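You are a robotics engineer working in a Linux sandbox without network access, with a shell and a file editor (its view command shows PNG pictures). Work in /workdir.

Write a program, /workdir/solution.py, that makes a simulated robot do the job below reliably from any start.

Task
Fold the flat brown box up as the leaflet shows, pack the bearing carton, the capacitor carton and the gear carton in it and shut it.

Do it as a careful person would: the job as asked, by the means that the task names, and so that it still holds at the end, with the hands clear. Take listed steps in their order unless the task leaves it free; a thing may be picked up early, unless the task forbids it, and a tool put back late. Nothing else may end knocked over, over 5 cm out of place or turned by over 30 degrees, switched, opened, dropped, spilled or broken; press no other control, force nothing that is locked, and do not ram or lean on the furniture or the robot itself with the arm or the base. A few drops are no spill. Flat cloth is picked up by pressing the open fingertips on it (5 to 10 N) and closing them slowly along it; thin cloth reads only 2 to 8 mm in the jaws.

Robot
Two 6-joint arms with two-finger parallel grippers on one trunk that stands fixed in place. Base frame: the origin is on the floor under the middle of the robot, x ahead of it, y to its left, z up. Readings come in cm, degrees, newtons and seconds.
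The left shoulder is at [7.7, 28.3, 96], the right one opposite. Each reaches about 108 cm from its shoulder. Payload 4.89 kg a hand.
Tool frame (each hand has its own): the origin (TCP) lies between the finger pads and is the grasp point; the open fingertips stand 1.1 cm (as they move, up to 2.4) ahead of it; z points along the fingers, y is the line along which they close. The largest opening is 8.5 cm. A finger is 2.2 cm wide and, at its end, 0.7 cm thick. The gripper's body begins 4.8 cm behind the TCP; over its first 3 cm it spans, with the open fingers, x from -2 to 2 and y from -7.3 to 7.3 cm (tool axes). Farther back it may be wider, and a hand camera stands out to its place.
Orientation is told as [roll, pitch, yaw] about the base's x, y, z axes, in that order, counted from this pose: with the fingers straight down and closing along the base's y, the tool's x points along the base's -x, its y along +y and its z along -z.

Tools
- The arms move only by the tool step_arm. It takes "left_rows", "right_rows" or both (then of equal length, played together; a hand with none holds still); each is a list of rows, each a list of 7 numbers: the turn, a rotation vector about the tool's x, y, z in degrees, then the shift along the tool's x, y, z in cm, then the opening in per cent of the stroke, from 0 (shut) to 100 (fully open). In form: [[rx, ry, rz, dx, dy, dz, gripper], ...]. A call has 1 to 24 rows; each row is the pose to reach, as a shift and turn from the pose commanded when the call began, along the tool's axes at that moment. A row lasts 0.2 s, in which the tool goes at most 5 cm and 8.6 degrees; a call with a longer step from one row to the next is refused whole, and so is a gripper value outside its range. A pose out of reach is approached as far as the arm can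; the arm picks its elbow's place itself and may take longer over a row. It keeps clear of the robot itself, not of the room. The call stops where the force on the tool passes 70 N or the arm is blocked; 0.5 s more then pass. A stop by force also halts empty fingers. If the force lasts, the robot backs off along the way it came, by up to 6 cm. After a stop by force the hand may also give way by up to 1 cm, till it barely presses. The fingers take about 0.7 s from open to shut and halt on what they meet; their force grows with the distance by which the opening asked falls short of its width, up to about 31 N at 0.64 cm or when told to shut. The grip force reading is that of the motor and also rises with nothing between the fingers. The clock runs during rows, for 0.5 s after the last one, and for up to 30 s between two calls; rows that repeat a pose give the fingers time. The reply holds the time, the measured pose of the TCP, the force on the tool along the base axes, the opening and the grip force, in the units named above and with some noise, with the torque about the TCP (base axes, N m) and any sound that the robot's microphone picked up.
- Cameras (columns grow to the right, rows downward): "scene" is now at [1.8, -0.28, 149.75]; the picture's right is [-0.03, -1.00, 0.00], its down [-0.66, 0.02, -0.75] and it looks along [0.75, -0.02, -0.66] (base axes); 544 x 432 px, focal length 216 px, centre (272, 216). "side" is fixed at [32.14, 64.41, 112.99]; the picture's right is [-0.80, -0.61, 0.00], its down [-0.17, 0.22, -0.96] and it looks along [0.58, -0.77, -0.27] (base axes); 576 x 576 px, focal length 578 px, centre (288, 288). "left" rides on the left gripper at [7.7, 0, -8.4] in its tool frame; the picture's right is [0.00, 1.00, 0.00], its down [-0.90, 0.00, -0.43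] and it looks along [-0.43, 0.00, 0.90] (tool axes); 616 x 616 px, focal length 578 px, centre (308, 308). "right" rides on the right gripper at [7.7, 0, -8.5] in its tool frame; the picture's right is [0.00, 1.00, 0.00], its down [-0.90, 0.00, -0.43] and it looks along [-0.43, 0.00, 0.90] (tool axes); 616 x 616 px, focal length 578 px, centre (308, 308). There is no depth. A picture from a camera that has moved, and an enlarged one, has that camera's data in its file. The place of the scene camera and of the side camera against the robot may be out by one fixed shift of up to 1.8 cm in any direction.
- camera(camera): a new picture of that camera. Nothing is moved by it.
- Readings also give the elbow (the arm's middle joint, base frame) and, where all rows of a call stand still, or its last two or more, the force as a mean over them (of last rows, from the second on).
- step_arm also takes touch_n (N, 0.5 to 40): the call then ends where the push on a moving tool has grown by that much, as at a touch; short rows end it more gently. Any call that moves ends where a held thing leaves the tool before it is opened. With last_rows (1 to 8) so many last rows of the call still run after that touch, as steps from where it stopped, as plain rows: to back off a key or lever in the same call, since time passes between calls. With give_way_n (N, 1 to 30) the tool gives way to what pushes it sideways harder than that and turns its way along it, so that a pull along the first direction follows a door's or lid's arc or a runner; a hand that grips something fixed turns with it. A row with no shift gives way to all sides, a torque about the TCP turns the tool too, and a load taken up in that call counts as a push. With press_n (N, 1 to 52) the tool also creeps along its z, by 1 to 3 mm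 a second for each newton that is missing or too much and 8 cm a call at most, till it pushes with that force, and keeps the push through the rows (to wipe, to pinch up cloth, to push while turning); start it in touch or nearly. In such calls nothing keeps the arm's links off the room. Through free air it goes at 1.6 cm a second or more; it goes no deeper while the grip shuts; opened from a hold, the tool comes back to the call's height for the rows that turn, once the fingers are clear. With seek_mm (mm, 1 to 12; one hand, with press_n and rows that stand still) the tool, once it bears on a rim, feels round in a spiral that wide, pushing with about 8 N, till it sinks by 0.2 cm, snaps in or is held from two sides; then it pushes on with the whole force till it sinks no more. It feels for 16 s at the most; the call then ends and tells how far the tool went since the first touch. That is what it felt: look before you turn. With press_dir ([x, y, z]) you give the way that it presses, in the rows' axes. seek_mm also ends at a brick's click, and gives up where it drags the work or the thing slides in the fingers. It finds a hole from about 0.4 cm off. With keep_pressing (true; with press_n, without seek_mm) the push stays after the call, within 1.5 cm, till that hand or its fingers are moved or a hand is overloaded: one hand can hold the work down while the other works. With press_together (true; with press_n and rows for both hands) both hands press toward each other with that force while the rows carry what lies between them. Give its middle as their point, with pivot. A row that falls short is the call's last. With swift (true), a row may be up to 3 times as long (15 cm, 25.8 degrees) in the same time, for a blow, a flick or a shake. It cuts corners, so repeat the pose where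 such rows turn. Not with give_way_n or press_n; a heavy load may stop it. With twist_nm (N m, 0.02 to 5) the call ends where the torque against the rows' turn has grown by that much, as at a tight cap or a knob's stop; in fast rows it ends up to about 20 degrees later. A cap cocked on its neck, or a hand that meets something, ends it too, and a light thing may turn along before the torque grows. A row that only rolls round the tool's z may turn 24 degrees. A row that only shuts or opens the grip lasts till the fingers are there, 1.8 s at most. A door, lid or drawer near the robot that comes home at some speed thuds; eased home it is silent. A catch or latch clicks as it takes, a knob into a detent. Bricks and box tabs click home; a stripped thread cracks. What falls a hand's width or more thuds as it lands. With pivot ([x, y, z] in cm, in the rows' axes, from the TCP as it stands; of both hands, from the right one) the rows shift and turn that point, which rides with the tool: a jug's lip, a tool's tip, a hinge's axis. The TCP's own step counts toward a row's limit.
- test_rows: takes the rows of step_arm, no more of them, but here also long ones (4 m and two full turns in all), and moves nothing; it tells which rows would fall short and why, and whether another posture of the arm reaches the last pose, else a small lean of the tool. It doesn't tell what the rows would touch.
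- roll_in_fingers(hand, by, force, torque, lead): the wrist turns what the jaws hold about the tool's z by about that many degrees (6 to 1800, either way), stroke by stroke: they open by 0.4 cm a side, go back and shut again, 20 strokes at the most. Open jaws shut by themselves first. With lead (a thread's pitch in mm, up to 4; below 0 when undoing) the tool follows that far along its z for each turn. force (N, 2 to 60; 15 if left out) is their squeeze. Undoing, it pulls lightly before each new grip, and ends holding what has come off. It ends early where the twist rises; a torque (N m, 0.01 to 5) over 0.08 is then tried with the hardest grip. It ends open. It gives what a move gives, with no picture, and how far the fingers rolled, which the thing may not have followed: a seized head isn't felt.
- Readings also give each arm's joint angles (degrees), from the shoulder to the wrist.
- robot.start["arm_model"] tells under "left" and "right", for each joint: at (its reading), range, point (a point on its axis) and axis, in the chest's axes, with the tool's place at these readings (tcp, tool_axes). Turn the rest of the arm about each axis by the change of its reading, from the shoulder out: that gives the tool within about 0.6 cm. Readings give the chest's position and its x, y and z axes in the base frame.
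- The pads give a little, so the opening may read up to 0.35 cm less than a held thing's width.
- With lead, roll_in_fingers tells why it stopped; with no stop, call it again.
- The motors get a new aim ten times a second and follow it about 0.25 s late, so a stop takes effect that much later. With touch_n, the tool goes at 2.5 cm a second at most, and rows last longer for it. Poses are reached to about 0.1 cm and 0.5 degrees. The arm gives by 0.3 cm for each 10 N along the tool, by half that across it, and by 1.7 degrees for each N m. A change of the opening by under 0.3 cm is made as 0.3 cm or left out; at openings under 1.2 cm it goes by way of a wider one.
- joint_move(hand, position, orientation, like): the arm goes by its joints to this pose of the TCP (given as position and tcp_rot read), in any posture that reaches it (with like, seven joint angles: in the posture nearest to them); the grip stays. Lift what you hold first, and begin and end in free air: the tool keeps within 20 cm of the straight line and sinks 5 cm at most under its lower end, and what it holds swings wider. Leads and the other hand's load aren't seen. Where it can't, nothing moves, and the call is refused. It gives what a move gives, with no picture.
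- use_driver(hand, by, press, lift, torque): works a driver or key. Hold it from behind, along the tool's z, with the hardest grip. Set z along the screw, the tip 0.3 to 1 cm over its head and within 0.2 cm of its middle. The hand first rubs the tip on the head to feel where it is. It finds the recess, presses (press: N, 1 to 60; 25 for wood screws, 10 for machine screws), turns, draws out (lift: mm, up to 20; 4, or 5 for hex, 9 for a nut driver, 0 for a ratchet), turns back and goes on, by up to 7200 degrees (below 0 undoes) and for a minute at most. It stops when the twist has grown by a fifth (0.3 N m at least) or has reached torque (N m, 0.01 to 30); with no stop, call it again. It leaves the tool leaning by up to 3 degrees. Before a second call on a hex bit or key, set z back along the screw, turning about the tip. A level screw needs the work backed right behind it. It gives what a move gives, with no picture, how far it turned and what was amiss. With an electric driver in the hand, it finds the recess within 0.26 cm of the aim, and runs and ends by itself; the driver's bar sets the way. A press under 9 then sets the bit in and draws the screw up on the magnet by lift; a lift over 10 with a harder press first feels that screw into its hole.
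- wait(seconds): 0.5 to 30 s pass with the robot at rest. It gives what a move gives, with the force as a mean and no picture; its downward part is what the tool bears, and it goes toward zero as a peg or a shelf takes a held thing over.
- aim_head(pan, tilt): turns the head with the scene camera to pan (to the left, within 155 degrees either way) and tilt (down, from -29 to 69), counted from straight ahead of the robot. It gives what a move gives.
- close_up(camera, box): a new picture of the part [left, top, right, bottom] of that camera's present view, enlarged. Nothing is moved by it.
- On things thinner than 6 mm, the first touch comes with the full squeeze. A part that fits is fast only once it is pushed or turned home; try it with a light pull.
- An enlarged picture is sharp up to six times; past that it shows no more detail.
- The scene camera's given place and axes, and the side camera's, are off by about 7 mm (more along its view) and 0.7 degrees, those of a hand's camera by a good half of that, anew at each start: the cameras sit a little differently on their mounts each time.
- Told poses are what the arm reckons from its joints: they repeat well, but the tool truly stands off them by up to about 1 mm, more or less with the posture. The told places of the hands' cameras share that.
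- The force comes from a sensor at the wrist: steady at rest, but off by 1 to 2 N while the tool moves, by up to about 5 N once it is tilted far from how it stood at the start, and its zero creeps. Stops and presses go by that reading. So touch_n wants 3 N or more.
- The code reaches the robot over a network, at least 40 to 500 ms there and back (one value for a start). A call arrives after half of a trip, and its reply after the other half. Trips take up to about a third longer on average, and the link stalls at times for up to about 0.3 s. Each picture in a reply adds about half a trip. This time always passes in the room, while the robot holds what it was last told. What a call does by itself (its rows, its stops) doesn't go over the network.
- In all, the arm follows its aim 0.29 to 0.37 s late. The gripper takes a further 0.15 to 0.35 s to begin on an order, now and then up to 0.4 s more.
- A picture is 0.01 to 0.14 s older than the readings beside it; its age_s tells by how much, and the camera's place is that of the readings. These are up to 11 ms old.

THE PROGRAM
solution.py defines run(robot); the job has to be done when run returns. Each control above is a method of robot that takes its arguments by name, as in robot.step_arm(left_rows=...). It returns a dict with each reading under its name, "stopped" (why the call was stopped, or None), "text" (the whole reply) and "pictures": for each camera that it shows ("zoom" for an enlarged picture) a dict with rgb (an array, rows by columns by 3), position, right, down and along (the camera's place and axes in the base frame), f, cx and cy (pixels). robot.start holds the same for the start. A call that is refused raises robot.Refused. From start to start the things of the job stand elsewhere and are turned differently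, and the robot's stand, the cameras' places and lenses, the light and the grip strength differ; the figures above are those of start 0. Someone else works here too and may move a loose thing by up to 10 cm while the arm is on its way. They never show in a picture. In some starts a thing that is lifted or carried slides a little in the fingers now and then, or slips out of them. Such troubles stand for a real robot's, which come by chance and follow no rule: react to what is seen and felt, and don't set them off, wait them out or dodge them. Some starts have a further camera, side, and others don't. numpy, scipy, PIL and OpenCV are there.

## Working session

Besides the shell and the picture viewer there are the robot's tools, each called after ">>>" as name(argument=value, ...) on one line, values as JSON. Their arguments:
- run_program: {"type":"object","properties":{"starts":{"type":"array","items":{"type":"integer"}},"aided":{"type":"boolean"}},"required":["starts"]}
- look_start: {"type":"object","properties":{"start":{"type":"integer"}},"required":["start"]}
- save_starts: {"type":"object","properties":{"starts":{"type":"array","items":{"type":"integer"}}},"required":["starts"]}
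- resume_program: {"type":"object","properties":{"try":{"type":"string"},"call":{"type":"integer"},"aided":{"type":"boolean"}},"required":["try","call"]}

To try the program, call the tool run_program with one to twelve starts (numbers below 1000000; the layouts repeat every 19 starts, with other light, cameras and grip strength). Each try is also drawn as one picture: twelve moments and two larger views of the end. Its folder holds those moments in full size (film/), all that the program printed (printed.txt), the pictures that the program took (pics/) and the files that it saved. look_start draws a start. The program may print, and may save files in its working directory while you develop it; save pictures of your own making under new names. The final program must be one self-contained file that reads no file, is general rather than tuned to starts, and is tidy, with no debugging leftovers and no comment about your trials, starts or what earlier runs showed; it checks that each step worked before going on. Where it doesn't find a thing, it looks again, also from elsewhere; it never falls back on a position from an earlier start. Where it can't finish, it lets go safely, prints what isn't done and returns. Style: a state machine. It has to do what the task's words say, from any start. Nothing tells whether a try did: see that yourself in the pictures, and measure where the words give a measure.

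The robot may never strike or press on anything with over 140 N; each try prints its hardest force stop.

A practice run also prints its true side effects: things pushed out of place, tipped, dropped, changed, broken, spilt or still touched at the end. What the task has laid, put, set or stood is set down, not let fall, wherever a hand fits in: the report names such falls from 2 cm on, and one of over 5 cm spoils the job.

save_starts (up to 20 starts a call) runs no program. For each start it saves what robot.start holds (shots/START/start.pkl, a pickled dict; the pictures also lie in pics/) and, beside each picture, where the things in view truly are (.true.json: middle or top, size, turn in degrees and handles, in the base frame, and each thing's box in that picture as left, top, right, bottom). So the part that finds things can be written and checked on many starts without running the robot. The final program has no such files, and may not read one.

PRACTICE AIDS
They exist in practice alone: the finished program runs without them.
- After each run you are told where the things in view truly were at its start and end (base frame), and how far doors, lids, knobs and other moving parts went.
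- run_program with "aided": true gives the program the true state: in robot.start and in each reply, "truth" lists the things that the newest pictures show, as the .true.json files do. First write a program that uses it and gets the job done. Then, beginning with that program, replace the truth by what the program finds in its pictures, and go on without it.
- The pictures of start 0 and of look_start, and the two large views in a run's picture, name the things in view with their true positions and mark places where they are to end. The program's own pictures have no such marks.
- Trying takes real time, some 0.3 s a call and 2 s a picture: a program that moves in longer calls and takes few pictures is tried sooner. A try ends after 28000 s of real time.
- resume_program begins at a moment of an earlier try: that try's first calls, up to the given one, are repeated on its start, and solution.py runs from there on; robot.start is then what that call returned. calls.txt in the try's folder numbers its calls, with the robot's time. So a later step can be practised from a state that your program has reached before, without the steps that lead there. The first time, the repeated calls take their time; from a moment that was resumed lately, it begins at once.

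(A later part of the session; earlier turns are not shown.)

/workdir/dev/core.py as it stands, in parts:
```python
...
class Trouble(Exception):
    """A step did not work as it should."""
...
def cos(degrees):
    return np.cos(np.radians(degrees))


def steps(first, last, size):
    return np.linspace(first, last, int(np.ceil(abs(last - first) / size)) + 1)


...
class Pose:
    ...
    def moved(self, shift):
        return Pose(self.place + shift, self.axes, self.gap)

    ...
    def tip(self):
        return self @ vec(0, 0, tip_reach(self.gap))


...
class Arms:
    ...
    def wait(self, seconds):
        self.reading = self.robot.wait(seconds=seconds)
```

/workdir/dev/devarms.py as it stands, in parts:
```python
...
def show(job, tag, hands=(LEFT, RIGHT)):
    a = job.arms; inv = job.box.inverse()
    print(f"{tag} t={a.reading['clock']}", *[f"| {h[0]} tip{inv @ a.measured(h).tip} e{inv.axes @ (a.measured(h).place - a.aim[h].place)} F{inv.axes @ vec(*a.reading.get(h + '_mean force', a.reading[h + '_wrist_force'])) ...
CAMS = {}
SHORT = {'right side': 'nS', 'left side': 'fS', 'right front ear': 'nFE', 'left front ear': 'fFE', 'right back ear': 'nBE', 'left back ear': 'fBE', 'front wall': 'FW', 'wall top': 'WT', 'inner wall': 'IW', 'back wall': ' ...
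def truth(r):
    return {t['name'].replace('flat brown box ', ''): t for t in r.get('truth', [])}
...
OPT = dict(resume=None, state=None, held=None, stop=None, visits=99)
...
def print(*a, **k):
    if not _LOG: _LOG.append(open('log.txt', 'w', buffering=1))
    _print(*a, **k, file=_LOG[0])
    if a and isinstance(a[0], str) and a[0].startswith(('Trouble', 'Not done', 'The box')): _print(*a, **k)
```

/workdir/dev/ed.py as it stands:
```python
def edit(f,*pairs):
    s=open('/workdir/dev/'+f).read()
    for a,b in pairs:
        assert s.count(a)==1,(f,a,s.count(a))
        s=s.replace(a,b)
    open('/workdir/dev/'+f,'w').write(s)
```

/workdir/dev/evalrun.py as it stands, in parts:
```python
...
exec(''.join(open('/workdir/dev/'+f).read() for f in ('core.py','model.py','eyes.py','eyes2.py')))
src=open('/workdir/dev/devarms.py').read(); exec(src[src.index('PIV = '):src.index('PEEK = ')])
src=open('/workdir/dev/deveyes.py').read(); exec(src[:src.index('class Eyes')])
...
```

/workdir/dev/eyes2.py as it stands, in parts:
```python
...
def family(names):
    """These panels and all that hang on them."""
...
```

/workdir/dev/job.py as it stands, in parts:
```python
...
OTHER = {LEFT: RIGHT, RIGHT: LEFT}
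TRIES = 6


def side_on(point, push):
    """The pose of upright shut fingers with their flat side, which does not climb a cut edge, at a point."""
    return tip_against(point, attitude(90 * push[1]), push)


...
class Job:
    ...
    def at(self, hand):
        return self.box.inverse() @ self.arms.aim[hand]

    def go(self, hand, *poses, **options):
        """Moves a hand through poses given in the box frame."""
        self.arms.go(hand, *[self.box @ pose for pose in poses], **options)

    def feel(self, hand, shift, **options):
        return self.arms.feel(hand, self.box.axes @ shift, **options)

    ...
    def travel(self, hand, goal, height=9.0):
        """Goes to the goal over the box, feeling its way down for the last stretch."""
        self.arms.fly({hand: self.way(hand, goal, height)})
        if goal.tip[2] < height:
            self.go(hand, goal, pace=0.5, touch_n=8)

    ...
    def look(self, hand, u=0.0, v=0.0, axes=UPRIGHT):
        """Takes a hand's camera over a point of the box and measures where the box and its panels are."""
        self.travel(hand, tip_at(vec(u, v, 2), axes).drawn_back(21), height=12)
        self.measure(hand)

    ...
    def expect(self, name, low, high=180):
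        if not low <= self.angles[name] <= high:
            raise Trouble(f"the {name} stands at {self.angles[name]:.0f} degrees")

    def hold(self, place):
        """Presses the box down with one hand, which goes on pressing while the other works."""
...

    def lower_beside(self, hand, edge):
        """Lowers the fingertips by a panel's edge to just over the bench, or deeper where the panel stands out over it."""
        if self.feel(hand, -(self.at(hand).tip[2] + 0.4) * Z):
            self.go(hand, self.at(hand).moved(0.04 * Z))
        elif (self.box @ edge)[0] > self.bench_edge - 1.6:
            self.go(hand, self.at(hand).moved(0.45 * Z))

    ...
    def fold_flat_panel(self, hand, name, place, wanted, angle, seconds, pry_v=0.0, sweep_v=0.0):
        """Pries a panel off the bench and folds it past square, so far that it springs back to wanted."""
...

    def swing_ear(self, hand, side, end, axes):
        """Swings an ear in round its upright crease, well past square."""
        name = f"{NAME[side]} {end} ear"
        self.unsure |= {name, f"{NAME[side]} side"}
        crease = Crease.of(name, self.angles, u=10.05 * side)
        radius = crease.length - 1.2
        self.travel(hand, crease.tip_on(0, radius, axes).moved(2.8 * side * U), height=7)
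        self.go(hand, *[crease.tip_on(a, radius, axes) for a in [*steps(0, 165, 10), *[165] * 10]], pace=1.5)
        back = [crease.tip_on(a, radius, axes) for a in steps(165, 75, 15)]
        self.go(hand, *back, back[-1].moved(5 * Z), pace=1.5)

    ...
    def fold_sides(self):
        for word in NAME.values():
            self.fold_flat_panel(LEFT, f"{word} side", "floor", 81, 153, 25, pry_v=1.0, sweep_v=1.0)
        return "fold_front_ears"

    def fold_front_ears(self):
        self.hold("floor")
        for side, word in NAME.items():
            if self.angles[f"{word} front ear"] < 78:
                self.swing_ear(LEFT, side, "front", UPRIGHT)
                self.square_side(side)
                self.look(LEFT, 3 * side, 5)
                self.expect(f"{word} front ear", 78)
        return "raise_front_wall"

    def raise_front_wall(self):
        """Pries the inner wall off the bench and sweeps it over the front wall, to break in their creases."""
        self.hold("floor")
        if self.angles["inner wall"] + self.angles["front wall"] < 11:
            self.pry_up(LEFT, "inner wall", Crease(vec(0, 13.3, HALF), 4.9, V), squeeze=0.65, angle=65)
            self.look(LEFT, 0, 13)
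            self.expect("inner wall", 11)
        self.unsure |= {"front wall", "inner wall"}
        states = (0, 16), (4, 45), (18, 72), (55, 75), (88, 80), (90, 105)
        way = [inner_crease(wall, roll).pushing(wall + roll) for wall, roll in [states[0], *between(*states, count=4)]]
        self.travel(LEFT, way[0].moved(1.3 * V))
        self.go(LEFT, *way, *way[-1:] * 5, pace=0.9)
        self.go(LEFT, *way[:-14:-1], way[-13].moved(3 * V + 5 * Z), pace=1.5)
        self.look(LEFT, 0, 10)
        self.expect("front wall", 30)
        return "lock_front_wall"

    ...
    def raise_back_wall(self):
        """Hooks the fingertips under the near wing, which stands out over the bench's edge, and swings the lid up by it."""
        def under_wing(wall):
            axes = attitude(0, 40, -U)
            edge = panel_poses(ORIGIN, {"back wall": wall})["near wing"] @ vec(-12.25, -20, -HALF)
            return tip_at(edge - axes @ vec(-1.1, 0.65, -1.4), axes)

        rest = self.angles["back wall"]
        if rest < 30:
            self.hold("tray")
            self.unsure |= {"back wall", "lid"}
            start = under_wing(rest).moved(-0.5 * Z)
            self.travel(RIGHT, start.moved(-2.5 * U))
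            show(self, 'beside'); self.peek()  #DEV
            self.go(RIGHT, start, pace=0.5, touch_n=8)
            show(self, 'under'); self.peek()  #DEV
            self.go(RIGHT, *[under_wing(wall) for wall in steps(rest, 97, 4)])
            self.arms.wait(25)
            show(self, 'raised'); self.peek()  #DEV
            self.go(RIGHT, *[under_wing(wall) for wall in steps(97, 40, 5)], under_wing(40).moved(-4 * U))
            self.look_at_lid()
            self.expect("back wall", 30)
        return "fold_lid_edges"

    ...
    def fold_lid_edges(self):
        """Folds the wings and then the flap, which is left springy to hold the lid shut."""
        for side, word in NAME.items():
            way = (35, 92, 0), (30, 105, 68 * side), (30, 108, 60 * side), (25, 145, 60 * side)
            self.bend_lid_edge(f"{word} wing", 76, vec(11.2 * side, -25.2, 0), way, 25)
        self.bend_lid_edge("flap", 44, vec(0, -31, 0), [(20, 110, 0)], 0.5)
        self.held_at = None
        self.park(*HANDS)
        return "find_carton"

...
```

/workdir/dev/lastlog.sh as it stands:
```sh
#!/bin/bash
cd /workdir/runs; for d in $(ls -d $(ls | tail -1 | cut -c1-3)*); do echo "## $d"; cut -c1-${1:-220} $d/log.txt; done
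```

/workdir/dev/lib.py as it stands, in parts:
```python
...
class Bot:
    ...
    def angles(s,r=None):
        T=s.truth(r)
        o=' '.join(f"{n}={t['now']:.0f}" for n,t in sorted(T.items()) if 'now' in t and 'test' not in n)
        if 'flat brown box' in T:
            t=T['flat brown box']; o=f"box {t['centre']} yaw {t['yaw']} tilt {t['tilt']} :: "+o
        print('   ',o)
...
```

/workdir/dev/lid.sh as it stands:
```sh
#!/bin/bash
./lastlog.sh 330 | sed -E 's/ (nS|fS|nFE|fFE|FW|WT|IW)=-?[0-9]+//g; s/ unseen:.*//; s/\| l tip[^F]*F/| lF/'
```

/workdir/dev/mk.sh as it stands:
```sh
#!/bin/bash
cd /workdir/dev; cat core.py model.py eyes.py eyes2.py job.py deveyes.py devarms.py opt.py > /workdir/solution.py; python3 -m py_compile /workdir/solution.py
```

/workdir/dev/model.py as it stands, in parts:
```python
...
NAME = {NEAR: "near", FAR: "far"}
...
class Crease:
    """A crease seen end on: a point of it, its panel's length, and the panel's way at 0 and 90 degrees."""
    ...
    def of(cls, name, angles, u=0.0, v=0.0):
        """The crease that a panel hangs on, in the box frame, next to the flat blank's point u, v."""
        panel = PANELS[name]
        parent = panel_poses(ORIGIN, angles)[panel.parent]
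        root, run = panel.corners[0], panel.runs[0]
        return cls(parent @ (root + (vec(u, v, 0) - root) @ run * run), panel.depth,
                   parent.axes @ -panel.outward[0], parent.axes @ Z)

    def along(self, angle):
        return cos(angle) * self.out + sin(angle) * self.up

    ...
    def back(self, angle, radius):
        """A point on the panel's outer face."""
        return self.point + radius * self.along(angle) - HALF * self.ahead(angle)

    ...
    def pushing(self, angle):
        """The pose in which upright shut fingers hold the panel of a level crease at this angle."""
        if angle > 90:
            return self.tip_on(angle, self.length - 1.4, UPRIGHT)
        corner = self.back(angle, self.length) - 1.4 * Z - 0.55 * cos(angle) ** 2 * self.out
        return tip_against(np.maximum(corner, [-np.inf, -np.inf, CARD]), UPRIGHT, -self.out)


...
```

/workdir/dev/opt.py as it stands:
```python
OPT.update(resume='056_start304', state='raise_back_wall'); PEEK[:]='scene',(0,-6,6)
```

```bash
cd /workdir/dev && ./lid.sh | grep -v '^ *plan' | cut -c1-240 | sed -n '1,200p' | grep -v '^     >  box' 
```

```text
## 068_start304
resumed fold_lid_edges 418.5 419.3
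== raise_back_wall 419.3
beside t=437.9 | lF[-6.8   0.28 30.2 ] g0.0 | r tip[-14.66 -20.75  -2.34] e[ 0.04 -0.08 -0.06] F[-1.6 -1.6 -0.2] g0.0
under t=440.6 | lF[-6.6   0.78 30.5 ] g0.0 | r tip[-12.2  -20.78  -2.37] e[ 0.   -0.12 -0.09] F[-1.7  -1.41 -0.5 ] g0.0
raised t=473.9 | lF[-3.28  0.57 29.59] g0.0 | r tip[-12.15  -7.61   9.97] e[ 0.04 -0.09 -0.18] F[-1.13 -3.19  0.22] g0.0
     look#0 [73.21 15.94 76.05] 0.1 err[ 0.01 -0.06  0.05] 0.05 q0.33 0.37 bw=42/42 lid=1/0  3.1s
== fold_lid_edges 481.8
around t=494.1 | lF[-0.8  1.3 28.7] g0.0 | r tip[-11.09 -19.92  10.79] e[ 0.12  0.01 -0.11] F[-3.7  -1.59  1.9 ] g3.48
at (35, 92, 0) t=502.1 | lF[ 0.3  1.  28.6] g0.0 | r tip[ -8.02 -19.24  11.75] e[ 0.08 -0.02 -0.1 ] F[-5.7  -1.39  3.4 ] g0.33
at (30, 105, -68) t=506.7 | lF[-0.1  0.  29.3] g0.0 | r tip[ -7.57 -21.35  10.16] e[ 0.13  0.09 -0.07] F[3.61 4.29 0.2 ] g0.37
at (30, 108, -60) t=509.6 | lF[-0.8  0.7 29.2] g0.0 | r tip[ -7.47 -21.43  10.12] e[ 0.12 -0.1  -0.08] F[ 2.  -1.7  1.6] g0.37
at (25, 145, -60) t=512.6 | lF[-3.2  -0.49 30.  ] g0.0 | r tip[ -6.51 -22.41   8.25] e[ 0.09  0.05 -0.1 ] F[3.11 4.99 1.3 ] g0.37
held t=539.0 | lF[-2.84 -1.1  29.6 ] g0.0 | r tip[ -6.57 -22.43   8.21] e[ 0.03  0.03 -0.14] F[0.73 4.47 1.07] g0.33
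     look#1 [73.25 15.84 76.05] -0.1 err[-0.05  0.04  0.05] 0.35 q0.32 0.38 bw=34/37 lid=3/-0 nwg=89/86  4.2s
around t=561.2 | lF[ 0.2 -1.4 28.8] g0.0 | r tip[ 11.16 -21.17   9.58] e[-0.03 -0.13  0.04] F[-4.2  -1.71  2.4 ] g3.48
at (35, 92, 0) t=569.2 | lF[ 0.5 -0.9 28.9] g0.0 | r tip[  8.07 -19.17  12.04] e[-0.03 -0.15  0.04] F[-2.8  -1.21  2.7 ] g0.33
at (30, 105, 68) t=573.8 | lF[ 1.6 -1.7 28.4] g0.0 | r tip[  7.62 -21.29  10.45] e[-0.08 -0.01  0.02] F[-2.51  4.39 -1.8 ] g0.37
at (30, 108, 60) t=576.8 | lF[ 1.8 -0.8 28.5] g0.0 | r tip[  7.53 -21.33  10.46] e[-0.05 -0.17  0.07] F[-1.8 -1.6 -0.5] g0.37
at (25, 145, 60) t=579.8 | lF[ 2.5  -0.89 30.5 ] g0.0 | r tip[  6.35 -22.33   8.62] e[-0.24 -0.01  0.07] F[-5.5   1.39 -0.4 ] g0.37
held t=606.1 | lF[ 2.58 -2.06 30.25] g0.0 | r tip[  6.4  -22.35   8.6 ] e[-0.19 -0.04  0.04] F[-3.5   2.09 -0.72] g0.33
     look#2 [73.24 15.77 76.05] 0.3 err[-0.06 -0.03  0.05] 0.30 q0.34 0.38 bw=35/38 lid=2/-0 fwg=85  4.7s
around t=631.7 | lF[ 0.09 -1.7  30.8 ] g0.0 | r tip[ -0.   -25.59  13.4 ] e[-0.01 -0.13  0.08] F[-4.21 -1.17  2.  ] g3.48
at (20, 110, 0) t=639.7 | lF[-0.12 -2.6  31.3 ] g0.0 | r tip[ -0.08 -25.68   8.85] e[-0.07  0.09  0.08] F[ 2.65  7.98 -1.4 ] g0.33
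held t=641.5 | lF[ 0.22 -2.9  30.92] g0.0 | r tip[ -0.06 -25.67   8.86] e[-0.06  0.1   0.09] F[ 2.55  8.01 -1.26] g0.33
     look#3 [73.26 15.78 76.05] 0.4 err[-0.04 -0.02  0.05] 0.27 q0.33 0.34 bw=33/36 lid=5/0 flap=61/60  5.0s
== find_carton 659.8
     carton#4 bearing m0.92 q1.00 [100.64  10.75  76.1 ] -5 [4.4 4.4 2.4] true[100.8  11.   76. ] -5 tilt 0
     carton#5 capacitor m0.95 q1.00 [99.74  1.62 76.06] -13 [3.4 5.8 2.6] true[99.9  1.7 76. ] -13 tilt 0
     carton#6 gear m0.94 q1.00 [97.75 -7.99 76.03] -1 [4.  5.2 2.2] true[97.9 -7.9 76. ] -1 tilt 0
== pick_carton 663.5
     carton#7 bearing m0.89 q1.00 [100.82  10.92  76.09] -5 [4.4 4.4 2.4] true[100.8  11.   76. ] -5 tilt 0
gripped t=681.8 | lF[-0.2  -0.37  2.04] g4.4
== put_carton_in 681.8
   carry [np.float64(3.14)]
over t=689.9 | lF[-0.9  -0.49  0.4 ] g4.4
down t=695.9 | lF[-0.6 -0.5  2. ] g4.4
== check_carton 700.4
     look#8 [73.19 15.82 76.05] 0.3 err[-0.01  0.02  0.05] 0.26 q0.33 0.32   0.2s
     carton#9 bearing m0.93 q1.00 [68.36 15.33 76.37] 1 [4.4 4.4 2.4] true[68.4 15.4 76.3] 1 tilt 0
== find_carton 703.5
     carton#10 capacitor m0.95 q1.00 [99.75  1.65 76.06] -13 [3.4 5.8 2.6] true[99.9  1.7 76. ] -13 tilt 0
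     carton#11 gear m0.94 q1.00 [97.77 -7.96 76.04] -1 [4.  5.2 2.2] true[97.9 -7.9 76. ] -1 tilt 0
== pick_carton 707.6
     carton#12 capacitor m0.94 q1.00 [99.94  1.73 76.02] -13 [3.4 5.8 2.6] true[99.9  1.7 76. ] -13 tilt 0
gripped t=726.2 | lF[-0.6  -0.56  2.87] g5.81
== put_carton_in 726.2
   carry [np.float64(4.16)]
over t=733.9 | lF[-0.7  0.   1.8] g5.81
down t=739.8 | lF[-0.81 -1.5   3.  ] g5.81
== check_carton 744.5
     look#13 [73.24 15.82 76.05] 0.2 err[0.04 0.02 0.05] 0.20 q0.32 0.32   0.2s
     carton#14 bearing m0.94 q1.00 [68.38 15.33 76.36] 1 [4.4 4.4 2.4] true[68.4 15.4 76.3] 1 tilt 0
     carton#15 capacitor m0.92 q1.00 [73.32 15.51 76.32] 0 [3.4 5.8 2.6] true[73.3 15.6 76.3] 0 tilt 0
== find_carton 747.5
     carton#16 gear m0.92 q1.00 [97.75 -7.97 76.05] -1 [4.  5.2 2.2] true[97.9 -7.9 76. ] -1 tilt 0
== pick_carton 751.7
     carton#17 gear m0.88 q1.00 [97.91 -7.84 76.03] -1 [4.  5.2 2.2] true[97.9 -7.9 76. ] -1 tilt 0
gripped t=772.4 | r tip[ 24.81 -23.74   0.7 ] e[-0.01  0.03 -0.08] F[-0.83 -0.58 -0.35] g5.22
== put_carton_in 772.4
   carry [-inf, np.float64(2.22)]
over t=781.0 | r tip[ 5.3  -0.25  6.6 ] e[-0.05 -0.06  0.01] F[-1.1 -0.7 -0.2] g5.22
down t=786.9 | r tip[ 5.32 -0.25  0.99] e[-0.03 -0.06  0.  ] F[-0.8 -0.4  0.7] g5.22
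== check_carton 791.5
     look#18 [73.19 15.82 76.05] 0.3 err[-0.01  0.02  0.05] 0.24 q0.33 0.33   0.2s
     carton#19 bearing m0.93 q1.00 [68.38 15.33 76.37] 1 [4.4 4.4 2.4] true[68.4 15.4 76.3] 1 tilt 0
     carton#20 capacitor m0.93 q1.00 [73.3  15.53 76.33] 0 [3.4 5.8 2.6] true[73.3 15.6 76.3] 0 tilt 0
     carton#21 gear m0.87 q1.00 [78.25 15.52 76.33] 0 [4.  5.2 2.2] true[78.3 15.6 76.3] 0 tilt 0
== shut_lid 799.1
     look#22 [73.16 15.8  76.05] 0.2 err[-0.04 -0.    0.05] 0.15 q0.30 0.30   0.2s
lowered t=843.2 | lF[ 0.81  3.1  20.9 ] g0.0 | r tip[-0.05  0.99  9.76] e[-0.04  0.04  0.1 ] F[-2.6  -1.39  1.3 ] g0.0
rocked t=847.3 | lF[-1.87  7.71 27.2 ] g0.0 | r tip[-0.01  0.89  9.93] e[-0.01 -0.06  0.27] F[-2.81 -3.29  4.  ] g0.0
lowered t=849.9 | lF[-1.47  8.6  24.6 ] g0.0 | r tip[0.03 1.71 9.15] e[ 0.02 -0.02  0.21] F[-2.01 -2.69  2.9 ] g0.0
rocked t=852.7 | lF[ 1.82  4.59 14.7 ] g0.0 | r tip[0.01 1.74 9.14] e[0.01 0.01 0.2 ] F[-2.81 -2.59  3.1 ] g0.0
lowered t=855.2 | lF[ 1.92  4.59 14.3 ] g0.0 | r tip[0.01 2.26 7.69] e[ 0.01 -0.    0.19] F[-3.51 -1.89  3.4 ] g0.0
left t=859.3 | lF[ 0.3 -0.5  2. ] g0.0 | r tip[0.1  2.28 7.65] e[0.09 0.02 0.15] F[-2.31 -2.19  2.4 ] g0.0
lowered t=863.0 | lF[ 0.2 -0.4  1.7] g0.0 | r tip[0.07 2.94 5.36] e[0.07 0.06 0.14] F[-0.7 -1.2  2.3] g0.0
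     look#23 [73.23 15.63 76.05] 0.2 err[ 0.03 -0.07  0.05] -0.24 q0.29 0.32 lid=93/93 nwg=71/88 fwg=66/88  5.3s
== withdraw 872.7
The box is folded, packed and shut.
```

View /workdir/runs/068_start304/film.png

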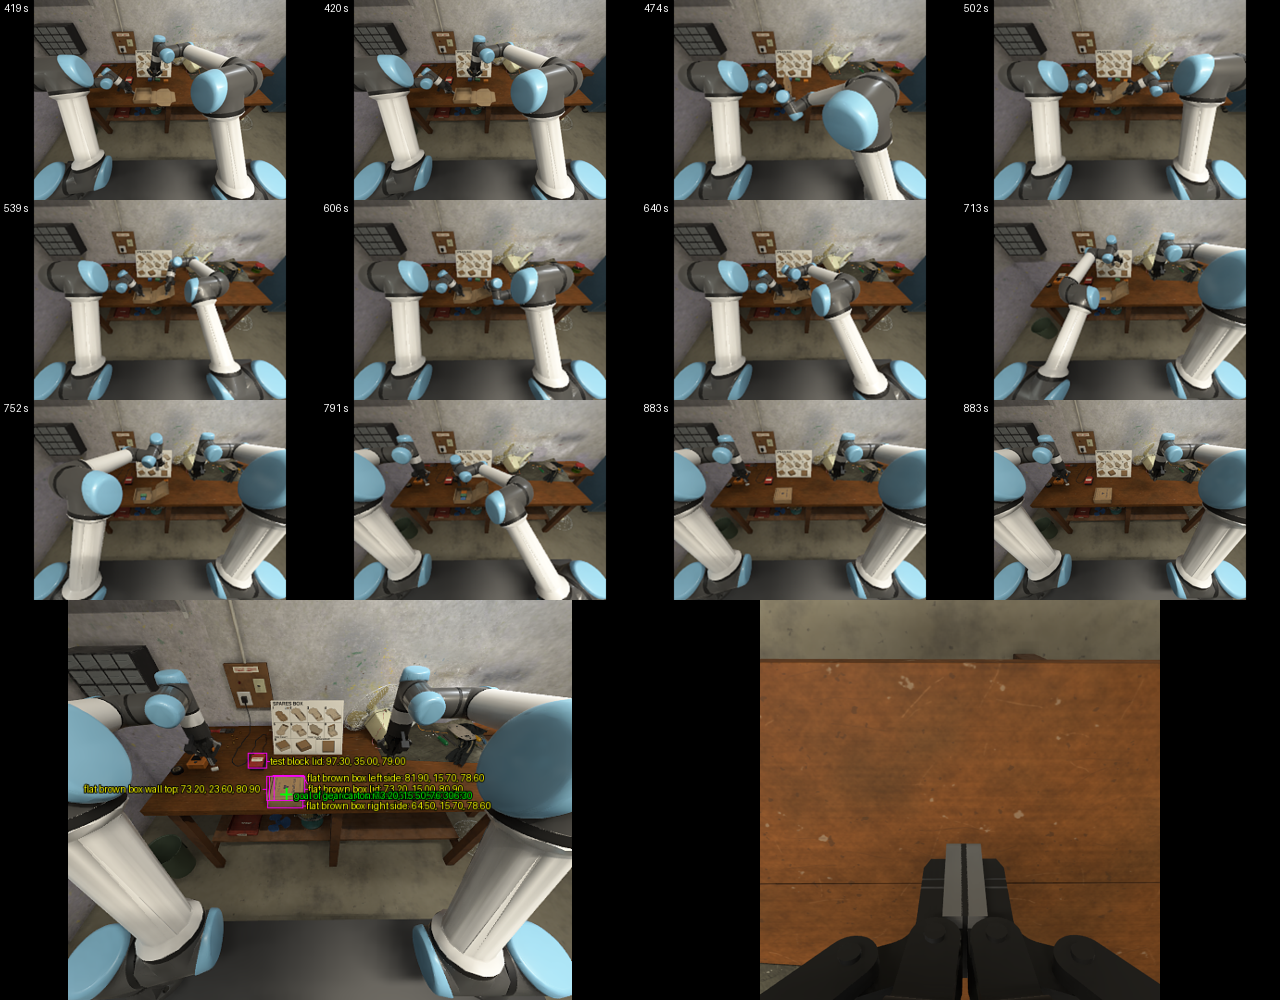

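```bash
cd /workdir/dev && echo "OPT.update(resume='056_start309', state='raise_back_wall'); PEEK[:]='scene',(0,-6,6)" > opt.py && ./mk.sh
```

```text
(no output)
```

>>> resume_program(try="056_start309", call=154, aided=true)

```text
start 309: the program ran to its end; ended at 908 s after 179 calls; force stops 0; side effects: none; picture: runs/069_start309/film.png
truly, at the start (base frame, cm): flat brown box middle [55.2, -10.2, 76.1], turned 167.0 degrees; bearing carton middle [80.6, 4.3, 77.2], turned -73.0 degrees; flat brown box inside top [55.1, -10.4, 76.3], turned 167.0 degrees; capacitor carton middle [80.4, -6.8, 77.3], turned -106.0 degrees; gear carton middle [80.2, -15.3, 77.1], turned -90.0 degrees; flat brown box lid middle [50.6, -30.3, 76.1], turned to -0.0 degrees (shut 90.0, open 0.0); flat brown box left lid wing middle [60.3, -32.9, 76.1], turned to 0.0 degrees (shut 90.0, open 0.0); flat brown box inner wall middle [58.7, 5.4, 76.1], turned to 0.0 degrees (shut 90.0, open 0.0); flat brown box lid flap middle [48.5, -39.7, 76.1], turned to 0.0 degrees (shut 90.0, open 0.0); flat brown box wall top middle [58.1, 2.8, 76.1], turned to -0.0 degrees (shut 90.0, open 0.0); flat brown box back wall middle [52.8, -20.5, 76.1], turned to -0.0 degrees (shut 90.0, open 0.0); flat brown box left back ear middle [63.6, -22.9, 76.1], turned to 0.0 degrees (shut 90.0, open 0.0); flat brown box right lid wing middle [40.8, -28.4, 76.1], turned to 0.0 degrees (shut 90.0, open 0.0); flat brown box front wall middle [57.5, 0.1, 76.1], turned to -0.0 degrees (shut 90.0, open 0.0); test block lid middle [77.2, 30.0, 79.0], turned to -0.0 degrees (shut 0.0, open 100.0); flat brown box left front ear middle [68.3, -2.2, 76.1], turned to -0.0 degrees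 (shut 90.0, open 0.0)
truly, at the end (base frame, cm): flat brown box middle [53.7, 15.6, 76.1], turned -180.0 degrees; bearing carton middle [48.8, 15.3, 77.5], turned -89.0 degrees; flat brown box inside top [53.7, 15.4, 76.3], turned -180.0 degrees; capacitor carton middle [53.8, 15.1, 77.6], turned -90.0 degrees; gear carton middle [58.7, 15.1, 77.4], turned -89.0 degrees; flat brown box wall top middle [53.6, 23.4, 81.0], turned to 90.1 degrees (shut 90.0, open 0.0); flat brown box right front ear middle [47.9, 23.4, 78.6], turned to 89.6 degrees (shut 90.0, open 0.0); flat brown box front wall middle [53.6, 23.8, 78.6], turned to 89.4 degrees (shut 90.0, open 0.0); flat brown box inner wall middle [53.6, 23.0, 78.6], turned to 89.1 degrees (shut 90.0, open 0.0); flat brown box lid flap middle [53.6, 22.6, 78.6], turned to 86.3 degrees (shut 90.0, open 0.0); flat brown box lid middle [53.7, 14.9, 80.8], turned to 93.5 degrees (shut 90.0, open 0.0); flat brown box right side middle [45.0, 15.5, 78.6], turned to 89.5 degrees (shut 90.0, open 0.0); flat brown box right lid wing middle [45.4, 15.1, 78.9], turned to 87.8 degrees (shut 90.0, open 0.0); flat brown box left lid wing middle [61.9, 15.2, 78.9], turned to 87.8 degrees (shut 90.0, open 0.0); flat brown box left side middle [62.3, 15.6, 78.6], turned to 89.5 degrees (shut 90.0, open 0.0); new white capacitor middle [73.1, 53.7, 76.9], turned -70.0 degrees
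truly, parts that move: flat brown box lid turns from 90 (shut) to 0 (open) degrees: -0 at the start, -9.3 to 93.5 on the way, 93.5 at the end; flat brown box left lid wing turns from 90 (shut) to 0 (open) degrees: 0 at the start, 0 to 144.8 on the way, 87.8 at the end; flat brown box inner wall turns from 90 (shut) to 0 (open) degrees: 0 at the start, 0 to 89.1 on the way, 89.1 at the end; flat brown box lid flap turns from 90 (shut) to 0 (open) degrees: 0 at the start, 0 to 109.9 on the way, 86.3 at the end; flat brown box wall top turns from 90 (shut) to 0 (open) degrees: -0 at the start, -0 to 91.4 on the way, 90.1 at the end; flat brown box back wall turns from 90 (shut) to 0 (open) degrees: -0 at the start, -0 to 90.6 on the way, 87.9 at the end; flat brown box left back ear turns from 90 (shut) to 0 (open) degrees: 0 at the start, 0 to 92.6 on the way, 90.9 at the end; flat brown box right lid wing turns from 90 (shut) to 0 (open) degrees: 0 at the start, 0 to 144.6 on the way, 87.8 at the end
The box is folded, packed and shut.
```

```bash
cd /workdir/dev && ./lid.sh | grep -v '^ *plan' | cut -c1-200 | grep -v '^     >  box' | grep -v 'carton#' 
```

```text
## 069_start309
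resumed fold_lid_edges 432.9 433.9
== raise_back_wall 433.9
beside t=453.4 | lF[-5.31 -1.48 30.2 ] g0.0 | r tip[-14.7  -20.61  -2.33] e[-0.01  0.03 -0.05] F[-0.39  1.5   0.4 ] g0.0
under t=456.3 | lF[-4.9  -1.38 29.7 ] g0.0 | r tip[-12.27 -20.59  -2.29] e[-0.07  0.05 -0.01] F[-0.89  1.6  -0.6 ] g0.0
raised t=490.2 | lF[-2.01 -0.61 28.96] g0.0 | r tip[-12.24  -7.54  10.13] e[-0.05 -0.04 -0.02] F[-0.01 -0.75 -0.29] g0.0
     look#0 [53.69 15.64 76.08] 0.6 err[-0.01 -0.16  0.08] 0.03 q0.33 0.37 bw=43/43 lid=0/0 nfe=96/90  2.9s
== fold_lid_edges 498.4
around t=511.1 | lF[-0.11 -0.6  28.5 ] g0.0 | r tip[-11.25 -19.88  10.89] e[-0.05  0.01 -0.06] F[ 0.89 -1.31 -1.  ] g3.48
at (35, 92, 0) t=519.5 | lF[-0.01 -0.8  28.1 ] g0.0 | r tip[ -8.14 -19.4   11.69] e[-0.04  0.   -0.02] F[ 0.39 -1.5  -0.3 ] g0.32
at (30, 105, -68) t=524.4 | lF[-0.52 -1.69 28.7 ] g0.0 | r tip[ -7.64 -21.35  10.01] e[ 0.05  0.2  -0.02] F[ 3.87  6.56 -0.2 ] g0.32
at (30, 108, -60) t=527.6 | lF[-1.01 -1.29 28.9 ] g0.0 | r tip[ -7.61 -21.57   9.87] e[-0.03 -0.08 -0.14] F[ 2.9   0.47 -2.4 ] g0.32
at (25, 145, -60) t=530.9 | lF[-1.93 -2.58 29.2 ] g0.0 | r tip[ -6.65 -22.45   8.09] e[-0.04  0.14 -0.06] F[ 3.33  3.37 -2.3 ] g0.32
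held t=557.3 | lF[-1.54 -2.96 28.97] g0.0 | r tip[ -6.69 -22.45   8.1 ] e[-0.09  0.13 -0.05] F[ 1.51  3.32 -2.12] g0.32
     look#1 [53.74 15.55 76.08] -0.0 err[ 0.04 -0.15  0.08] 0.04 q0.32 0.36 bw=38/38 lid=-0/-1 nwg=85/86  4.0s
around t=581.7 | lF[ 1.5 -3.5 30.8] g0.0 | r tip[ 11.2  -20.69   9.84] e[ 0.    0.06 -0.1 ] F[ 0.5 -1.  -1.2] g3.48
at (35, 92, 0) t=590.0 | lF[ 1.3 -2.8 31. ] g0.0 | r tip[  8.08 -19.4   11.6 ] e[-0.01  0.05 -0.08] F[-0.6  0.3 -2.4] g0.32
at (30, 105, 68) t=594.8 | lF[ 1.8 -3.5 30.7] g0.0 | r tip[  7.62 -21.3    9.95] e[-0.07  0.29 -0.04] F[-2.5  6.3 -0.5] g0.32
at (30, 108, 60) t=598.2 | lF[ 2.8 -3.4 30.5] g0.0 | r tip[  7.53 -21.5    9.83] e[-0.07  0.02 -0.13] F[-2.4  0.1 -1.9] g0.32
at (25, 145, 60) t=601.5 | lF[ 4.  -3.4 30.6] g0.0 | r tip[  6.53 -22.39   8.03] e[-0.08  0.22 -0.07] F[-2.8  8.  -3.2] g0.32
held t=627.9 | lF[ 3.99 -4.56 30.46] g0.0 | r tip[  6.57 -22.39   8.05] e[-0.04  0.2  -0.05] F[-0.62  7.41 -2.7 ] g0.32
     look#2 [53.73 15.53 76.08] 0.4 err[ 0.03 -0.17  0.08] -0.09 q0.32 0.36 bw=35/36 lid=2/-0 fwg=87  4.6s
around t=654.9 | lF[ 0.88 -3.11 31.  ] g0.0 | r tip[  0.04 -25.66  12.93] e[ 0.03 -0.01 -0.14] F[ 0.69 -1.1  -1.1 ] g3.48
at (20, 110, 0) t=663.2 | lF[ 0.67 -3.8  31.3 ] g0.0 | r tip[  0.03 -25.67   8.55] e[ 0.03  0.17 -0.04] F[-1.57  5.11  0.5 ] g0.28
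held t=665.2 | lF[ 0.65 -3.65 31.04] g0.0 | r tip[  0.05 -25.68   8.51] e[ 0.05  0.16 -0.08] F[0.33 5.44 0.75] g0.28
     look#3 [53.75 15.56 76.08] 0.4 err[ 0.05 -0.14  0.08] 0.34 q0.33 0.35 bw=35/36 lid=1/-0 flap=63/61  4.4s
== find_carton 684.8
== pick_carton 689.1
gripped t=706.2 | lF[-0.83  0.07  0.21] g4.4
== put_carton_in 706.2
   carry [np.float64(3.02)]
over t=714.6 | lF[-0.6 -0.1 -0.9] g4.4
down t=720.9 | lF[-0.6 -0.2  0.5] g4.4
== check_carton 726.3
     look#8 [53.7  15.59 76.08] 0.4 err[-0.   -0.11  0.08] -0.06 q0.32 0.31 nfe=96/90  0.2s
== find_carton 729.5
== pick_carton 734.3
   NOTE 738.6 ['left hand out of reach, approached as far as the arm can: row 5 (row 5: joint 3 at its end (1 is at the shoulder); short by 1.1 cm and 1.0 degrees)']
gripped t=751.5 | lF[-0.81 -0.21  0.75] g5.8
== put_carton_in 751.5
   carry [np.float64(3.74)]
over t=760.8 | lF[-0.8  -0.19  0.  ] g5.8
down t=766.9 | lF[-0.6  0.2  1.2] g5.8
== check_carton 771.7
     look#13 [53.69 15.58 76.08] 0.5 err[-0.01 -0.12  0.08] -0.00 q0.32 0.32 nfe=95/90  0.2s
== find_carton 774.8
== pick_carton 779.9
   NOTE 784.5 ['left hand out of reach, approached as far as the arm can: row 6 (row 6: joint 3 at its end (1 is at the shoulder); short by 2.3 cm and 0.0 degrees)']
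gripped t=799.1 | lF[-0.2   1.01  1.38] g5.2
== put_carton_in 799.1
   carry [np.float64(2.91)]
over t=808.0 | lF[-0.19  1.    0.7 ] g5.2
down t=814.1 | lF[0.3 0.3 1.7] g5.2
== check_carton 819.4
     look#18 [53.71 15.57 76.08] 0.4 err[ 0.01 -0.13  0.08] -0.05 q0.31 0.31 nfe=95/90  0.2s
== shut_lid 822.5
     look#22 [53.68 15.52 76.08] 0.3 err[-0.02 -0.18  0.08] -0.17 q0.30 0.29 nfe=96/90  0.2s
lowered t=867.6 | lF[ 2.22  4.09 21.5 ] g0.0 | r tip[0.17 0.91 9.53] e[ 0.17 -0.03 -0.13] F[-0.21 -2.1   0.3 ] g0.0
rocked t=871.8 | lF[-1.66  7.41 27.  ] g0.0 | r tip[0.17 0.84 9.66] e[ 0.17 -0.1   0.  ] F[ 0.89 -2.7   1.8 ] g0.0
lowered t=874.6 | lF[-1.14 10.41 24.5 ] g0.0 | r tip[0.21 1.52 8.98] e[ 0.2  -0.2   0.05] F[ 0.27 -6.2   3.7 ] g0.0
rocked t=877.6 | lF[-1.48  3.71 14.3 ] g0.0 | r tip[0.21 1.66 8.87] e[ 0.2  -0.07 -0.07] F[ 1.79 -2.31  1.4 ] g0.0
lowered t=880.4 | lF[-1.38  3.51 14.1 ] g0.0 | r tip[0.19 2.16 7.5 ] e[ 0.17 -0.1   0.  ] F[ 2.38 -3.01  3.7 ] g0.0
left t=884.5 | lF[-0.4 -0.7 -0.8] g0.0 | r tip[0.19 2.18 7.39] e[ 0.18 -0.08 -0.11] F[ 0.79 -1.8   1.  ] g0.0
lowered t=888.6 | lF[-0.4 -0.7 -0.8] g0.0 | r tip[0.23 2.82 5.18] e[ 0.23 -0.05 -0.03] F[ 0.59 -1.5   3.  ] g0.0
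     look#23 [53.7  15.35 76.08] 0.4 err[-0.   -0.25  0.08] -0.03 q0.24 0.32 lid=93/94 nfe=96/90 nwg=98/88 fwg=65/88  5.1s
== withdraw 898.4
The box is folded, packed and shut.
```

```bash
cd /workdir/dev && cp job.py old/job_069.py && python3 - <<'E'
from ed import edit
s=open('job.py').read()
a=s.index("    def lower_beside(self, hand, edge):"); b=s.index("    def swing_ear(")
new='''    def lower_beside(self, edge):
        """Lowers the left fingertips by a panel's edge to just over the bench, or deeper where the panel overhangs it."""
        if self.feel(LEFT, -(self.at(LEFT).tip[2] + 0.4) * Z):
            self.go(LEFT, self.at(LEFT).moved(0.04 * Z))
        elif (self.box @ edge)[0] > self.bench_edge - 1.6:
            self.go(LEFT, self.at(LEFT).moved(0.45 * Z))

    def pry_up(self, name, crease, squeeze, angle):
        """Lifts a panel that lies flat, by the friction of the left fingertips on its cut edge."""
        self.unsure.add(name)
        edge = crease.back(0, crease.length)
        self.travel(LEFT, side_on(edge + 0.8 * crease.out + 0.7 * Z, -crease.out))
        self.lower_beside(edge)
        if not self.feel(LEFT, -1.6 * crease.out):
            raise Trouble(f"the edge of the {name} is not where it was seen")
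        show(self, 'edge', [LEFT])  #DEV
        start, radius = self.at(LEFT), crease.length - squeeze
        arc = [start.moved(radius * crease.along(angle * share) - crease.length * crease.out)
               for share in (0, 0, 0.15, 0.35, 0.55, 0.78, 1, 1)]
        self.go(LEFT, *arc, *[arc[-1].moved(by * crease.along(angle)) for by in (0.4, squeeze + 1.5)], pace=4.5)

    def sweep_side(self, name, crease):
        """Folds a side that stands off the bench so far past square, and for so long, that it springs back upright."""
        self.unsure |= family({name})
        rest = self.angles[name] - 3
        self.travel(LEFT, crease.pushing(rest).moved(1.3 * crease.out), height=7)
        self.go(LEFT, *[crease.pushing(a) for a in steps(rest, 153, 9)], pace=1.0)
        self.arms.wait(SETTING_TIME)
        show(self, 'swept', [LEFT]); self.peek()  #DEV
        away = crease.pushing(90).moved(1.75 * crease.out)
        self.go(LEFT, *[crease.pushing(a) for a in steps(153, 90, 14)], away, away.moved(4 * Z), pace=1.5)

'''
open('job.py','w').write(s[:a]+new+s[b:])
edit('job.py',
('''        for word in NAME.values():
            self.fold_flat_panel(LEFT, f"{word} side", "floor", 81, 153, 25, pry_v=1.0, sweep_v=1.0)
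''','''        self.hold("floor")
        for side, word in NAME.items():
            name = f"{word} side"
            crease = Crease.of(name, self.angles, v=1.0)
            if self.angles[name] < 11:
                self.pry_up(name, crease, squeeze=0.75, angle=53)
                self.look(LEFT, 4.3 * side, 1)
                self.expect(name, 11)
            if self.angles[name] < 81:
                self.sweep_side(name, crease)
                self.look(LEFT, 4.3 * side, 1)
                self.expect(name, 81)
'''),
('self.pry_up(LEFT, "inner wall",','self.pry_up("inner wall",'),
('TRIES = 6\n','SETTING_TIME = 25  # seconds for which a crease is held bent, so that it springs back less\nTRIES = 6\n'),
('''            self.arms.wait(25)
            show(self, 'raised')''','''            self.arms.wait(SETTING_TIME)
            show(self, 'raised')'''),
('way, 25)','way, SETTING_TIME)'),
)
edit('devarms.py',
("""for h in hands])
CAMS""","""for h in hands])
    if OPT.get('faults') and tag.startswith(OPT['faults'][0]):
        OPT['faults'].pop(0); raise Trouble('injected at ' + tag)
CAMS"""))
E
python3 -c "
import numpy as np
print(4.8*np.cos(np.radians(0.58*153-14))+0.5)"; grep -n "def measure" -A45 eyes2.py; grep -n "def family" -A8 *.py | head -20
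```

```text
1.7633580685027936
172:    def measure(self, hand, box, angles, unsure, worked):
173-        """Where the box is and how its creases stand, by the scene camera and a hand's. Unworked creases stay flat."""
174-        views = [self.close_up(box @ vec(0, -7, 2), 30), self.view(hand)]
175-        lying = vec(1.5, 1.5, 0, 3, *FLAT)
176-        bending = vec(0.5, 0.5, 0, 1, *[4 * (name in worked) for name in RANGES])
177-        loose = family(unsure)
178-        state = self.fit(BOX, state_of(box, angles), lying, views, (1.2, 0.6, 0.3), loose)
179-        quality = self.scores(BOX, state, views, 0.2, loose)[1].mean()
180-        if quality < 0.2:
181-            views[0] = self.close_up(box @ vec(0, -7, 2), 45)
182-            rough = Map(views[0], "card", state, 55, 0.5).locate(BOX, state, YAWS, loose)[1]
183-            guesses = [vec(*(near[:2] + shift), *near[2:])
184-                       for near in (state, rough) for shift in product((-1.5, 0, 1.5), repeat=2)]
185-            fits = [self.fit(BOX, guess, lying, views, (1.2, 0.6, 0.3), loose) for guess in guesses]
186-            state = max(fits, key=lambda trial: self.scores(BOX, trial, views, 0.2, loose)[1].sum())
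187-            print('     locate', rough[:4], state[:4])  #DEV
188-        maps = [Map(view, "card", state[:3] - 7 * V, 34, 0.34) for view in views]
189-        for _ in range(2):
190-            fits = [self.fit(BOX, trial, bending, views, (0.4, 0.2)) for trial in self.unfold(state, views, maps, unsure)]
191-            state = max(fits, key=lambda trial: self.rating(trial, views, maps))
192-            parts, scores = self.scores(BOX, state, views, 0.2)
193-            unsure = {name for name in worked - unsure if scores[parts == name].sum() < -2.5}
194-            self.report = quality, scores.mean(), unsure, views, state  #DEV
195-            if not unsure:
196-                break
197-        if scores.mean() < 0.12:
198-            raise Trouble("the box does not look as it should")
199-        return level_pose(*state[:4]), dict(zip(RANGES, state[4:]))
200-
201-    def find_bench_edge(self, box):
202-        """How far ahead the bench begins: where its top, followed toward the robot, changes its shade."""
203-        plan = Map(self.survey[0].mounted(self.mounts["scene"]), "card", box @ vec(0, -7, 0), 34, 0.5)
204-        bare = plan.seen & (cv2.dilate(plan.likeness, np.ones((3, 3))) < 0.3)
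205-        for row in range(len(bare) // 2, 3, -1):
206-            columns = bare[row - 3:row + 4].all(axis=0)
207-            if columns.sum() > 10:
208-                nearer, farther = (np.median(plan.colour[first:first + 3, columns], axis=0) for first in (row - 3, row + 1))
209-                if np.abs(np.median(farther - nearer, axis=0)).max() > 0.2:
210-                    return plan.cells[row, 0, 0] - 0.7
211-        return box.place[0] - 12
212-
213-    # ------------------------------------------------------------ the cartons
214-
215-    def find_carton(self, name, view, middle, half, nearest, share):
216-        """The carton within half of a point and no nearer than nearest, if that share of its top's outline shows.
217-
eyes2.py:17:def family(names):
eyes2.py-18-    """These panels and all that hang on them."""
eyes2.py-19-    found = set(names)
eyes2.py-20-    for name, panel in PANELS.items():
eyes2.py-21-        if panel.parent in found:
eyes2.py-22-            found.add(name)
eyes2.py-23-    return found
eyes2.py-24-
eyes2.py-25-
```

```bash
cd /workdir/dev && echo "OPT.update(resume='056_start304', state='raise_back_wall', stop='find_carton', faults=['under','raised','at (35','at (25','at (30, 105, 68','at (20']); PEEK[:]='scene',(0,-10,6)" > opt.py && ./mk.sh
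```

```text
(no output)
```

>>> resume_program(try="056_start304", call=155, aided=true)

```text
start 304: the program ran to its end; ended at 878 s after 152 calls; force stops 0; side effects: none; picture: runs/070_start304/film.png
truly, at the start (base frame, cm): flat brown box middle [81.0, 0.3, 76.1], turned 161.0 degrees; bearing carton middle [100.8, 11.0, 77.2], turned -95.0 degrees; flat brown box inside top [81.0, 0.1, 76.3], turned 161.0 degrees; capacitor carton middle [99.9, 1.7, 77.3], turned -103.0 degrees; gear carton middle [97.9, -7.9, 77.1], turned -91.0 degrees; flat brown box right front ear middle [74.0, 14.0, 76.1], turned to -0.0 degrees (shut 90.0, open 0.0); flat brown box inner wall middle [86.2, 15.4, 76.1], turned to 0.0 degrees (shut 90.0, open 0.0); flat brown box wall top middle [85.3, 12.9, 76.1], turned to -0.0 degrees (shut 90.0, open 0.0); flat brown box front wall middle [84.4, 10.3, 76.1], turned to -0.0 degrees (shut 90.0, open 0.0); flat brown box right side middle [70.5, 3.9, 76.1], turned to 0.0 degrees (shut 90.0, open 0.0); test block lid middle [97.3, 35.0, 79.0], turned to -0.0 degrees (shut 0.0, open 100.0); flat brown box right lid wing middle [64.7, -16.3, 76.1], turned to 0.0 degrees (shut 90.0, open 0.0); quick-connect test block middle [98.0, 35.0, 78.1], turned -90.0 degrees; flat brown box lid flap middle [71.2, -28.3, 76.1], turned to 0.0 degrees (shut 90.0, open 0.0); flat brown box left front ear middle [95.0, 6.9, 76.1], turned to -0.0 degrees (shut 90.0, open 0.0); flat brown box lid middle [74.3, -19.2, 76.1], turned to 0.0 degrees (shut 90.0, open 0.0)
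truly, at the end (base frame, cm): flat brown box middle [73.7, 17.9, 76.1], turned 178.0 degrees; bearing carton middle [100.8, 11.0, 77.2], turned -95.0 degrees; flat brown box inside top [73.7, 17.7, 76.3], turned 178.0 degrees; capacitor carton middle [99.9, 1.7, 77.3], turned -103.0 degrees; gear carton middle [97.9, -7.9, 77.1], turned -91.0 degrees; flat brown box lid flap middle [72.8, -6.9, 89.5], turned to 52.6 degrees (shut 90.0, open 0.0); flat brown box wall top middle [74.0, 25.8, 80.9], turned to 90.8 degrees (shut 90.0, open 0.0); flat brown box right front ear middle [68.2, 26.0, 78.6], turned to 89.6 degrees (shut 90.0, open 0.0); flat brown box front wall middle [74.0, 26.1, 78.6], turned to 89.4 degrees (shut 90.0, open 0.0); flat brown box inner wall middle [74.0, 25.4, 78.6], turned to 88.4 degrees (shut 90.0, open 0.0); flat brown box right lid wing middle [64.7, 0.6, 84.9], turned to 85.7 degrees (shut 90.0, open 0.0); flat brown box lid middle [73.0, -0.5, 83.2], turned to -0.6 degrees (shut 90.0, open 0.0); flat brown box left lid wing middle [81.4, 0.0, 84.9], turned to 86.2 degrees (shut 90.0, open 0.0); flat brown box right side middle [65.0, 18.2, 78.6], turned to 89.3 degrees (shut 90.0, open 0.0); test block lid middle [97.3, 35.0, 79.0], turned to -0.0 degrees (shut 0.0, open 100.0); flat brown box left side middle [82.4, 17.6, 78.6], turned to 89.2 degrees (shut 90.0, open 0.0)
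truly, parts that move: flat brown box right front ear turns from 90 (shut) to 0 (open) degrees: -0 at the start, -0 to 90 on the way, 89.6 at the end; flat brown box inner wall turns from 90 (shut) to 0 (open) degrees: 0 at the start, 0 to 88.4 on the way, 88.4 at the end; flat brown box wall top turns from 90 (shut) to 0 (open) degrees: -0 at the start, -0 to 91.7 on the way, 90.8 at the end; flat brown box front wall turns from 90 (shut) to 0 (open) degrees: -0 at the start, -0 to 90.5 on the way, 89.4 at the end; flat brown box right side turns from 90 (shut) to 0 (open) degrees: 0 at the start, 0 to 89.5 on the way, 89.3 at the end; test block lid turns from 0 (shut) to 100 (open) degrees: -0 at the start, -0 to -0 on the way, -0 at the end; flat brown box right lid wing turns from 90 (shut) to 0 (open) degrees: 0 at the start, 0 to 143.6 on the way, 85.7 at the end; flat brown box lid flap turns from 90 (shut) to 0 (open) degrees: 0 at the start, 0 to 109.7 on the way, 52.6 at the end
Trouble with raising the back wall: injected at under.
Trouble with raising the back wall: injected at raised.
Trouble with folding the lid's wings and flap: injected at at (35, 92, 0).
Trouble with folding the lid's wings and flap: injected at at (25, 145, -60).
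Trouble with folding the lid's wings and flap: injected at at (30, 105, 68).
Trouble with folding the lid's wings and flap: injected at at (20, 110, 0).
```

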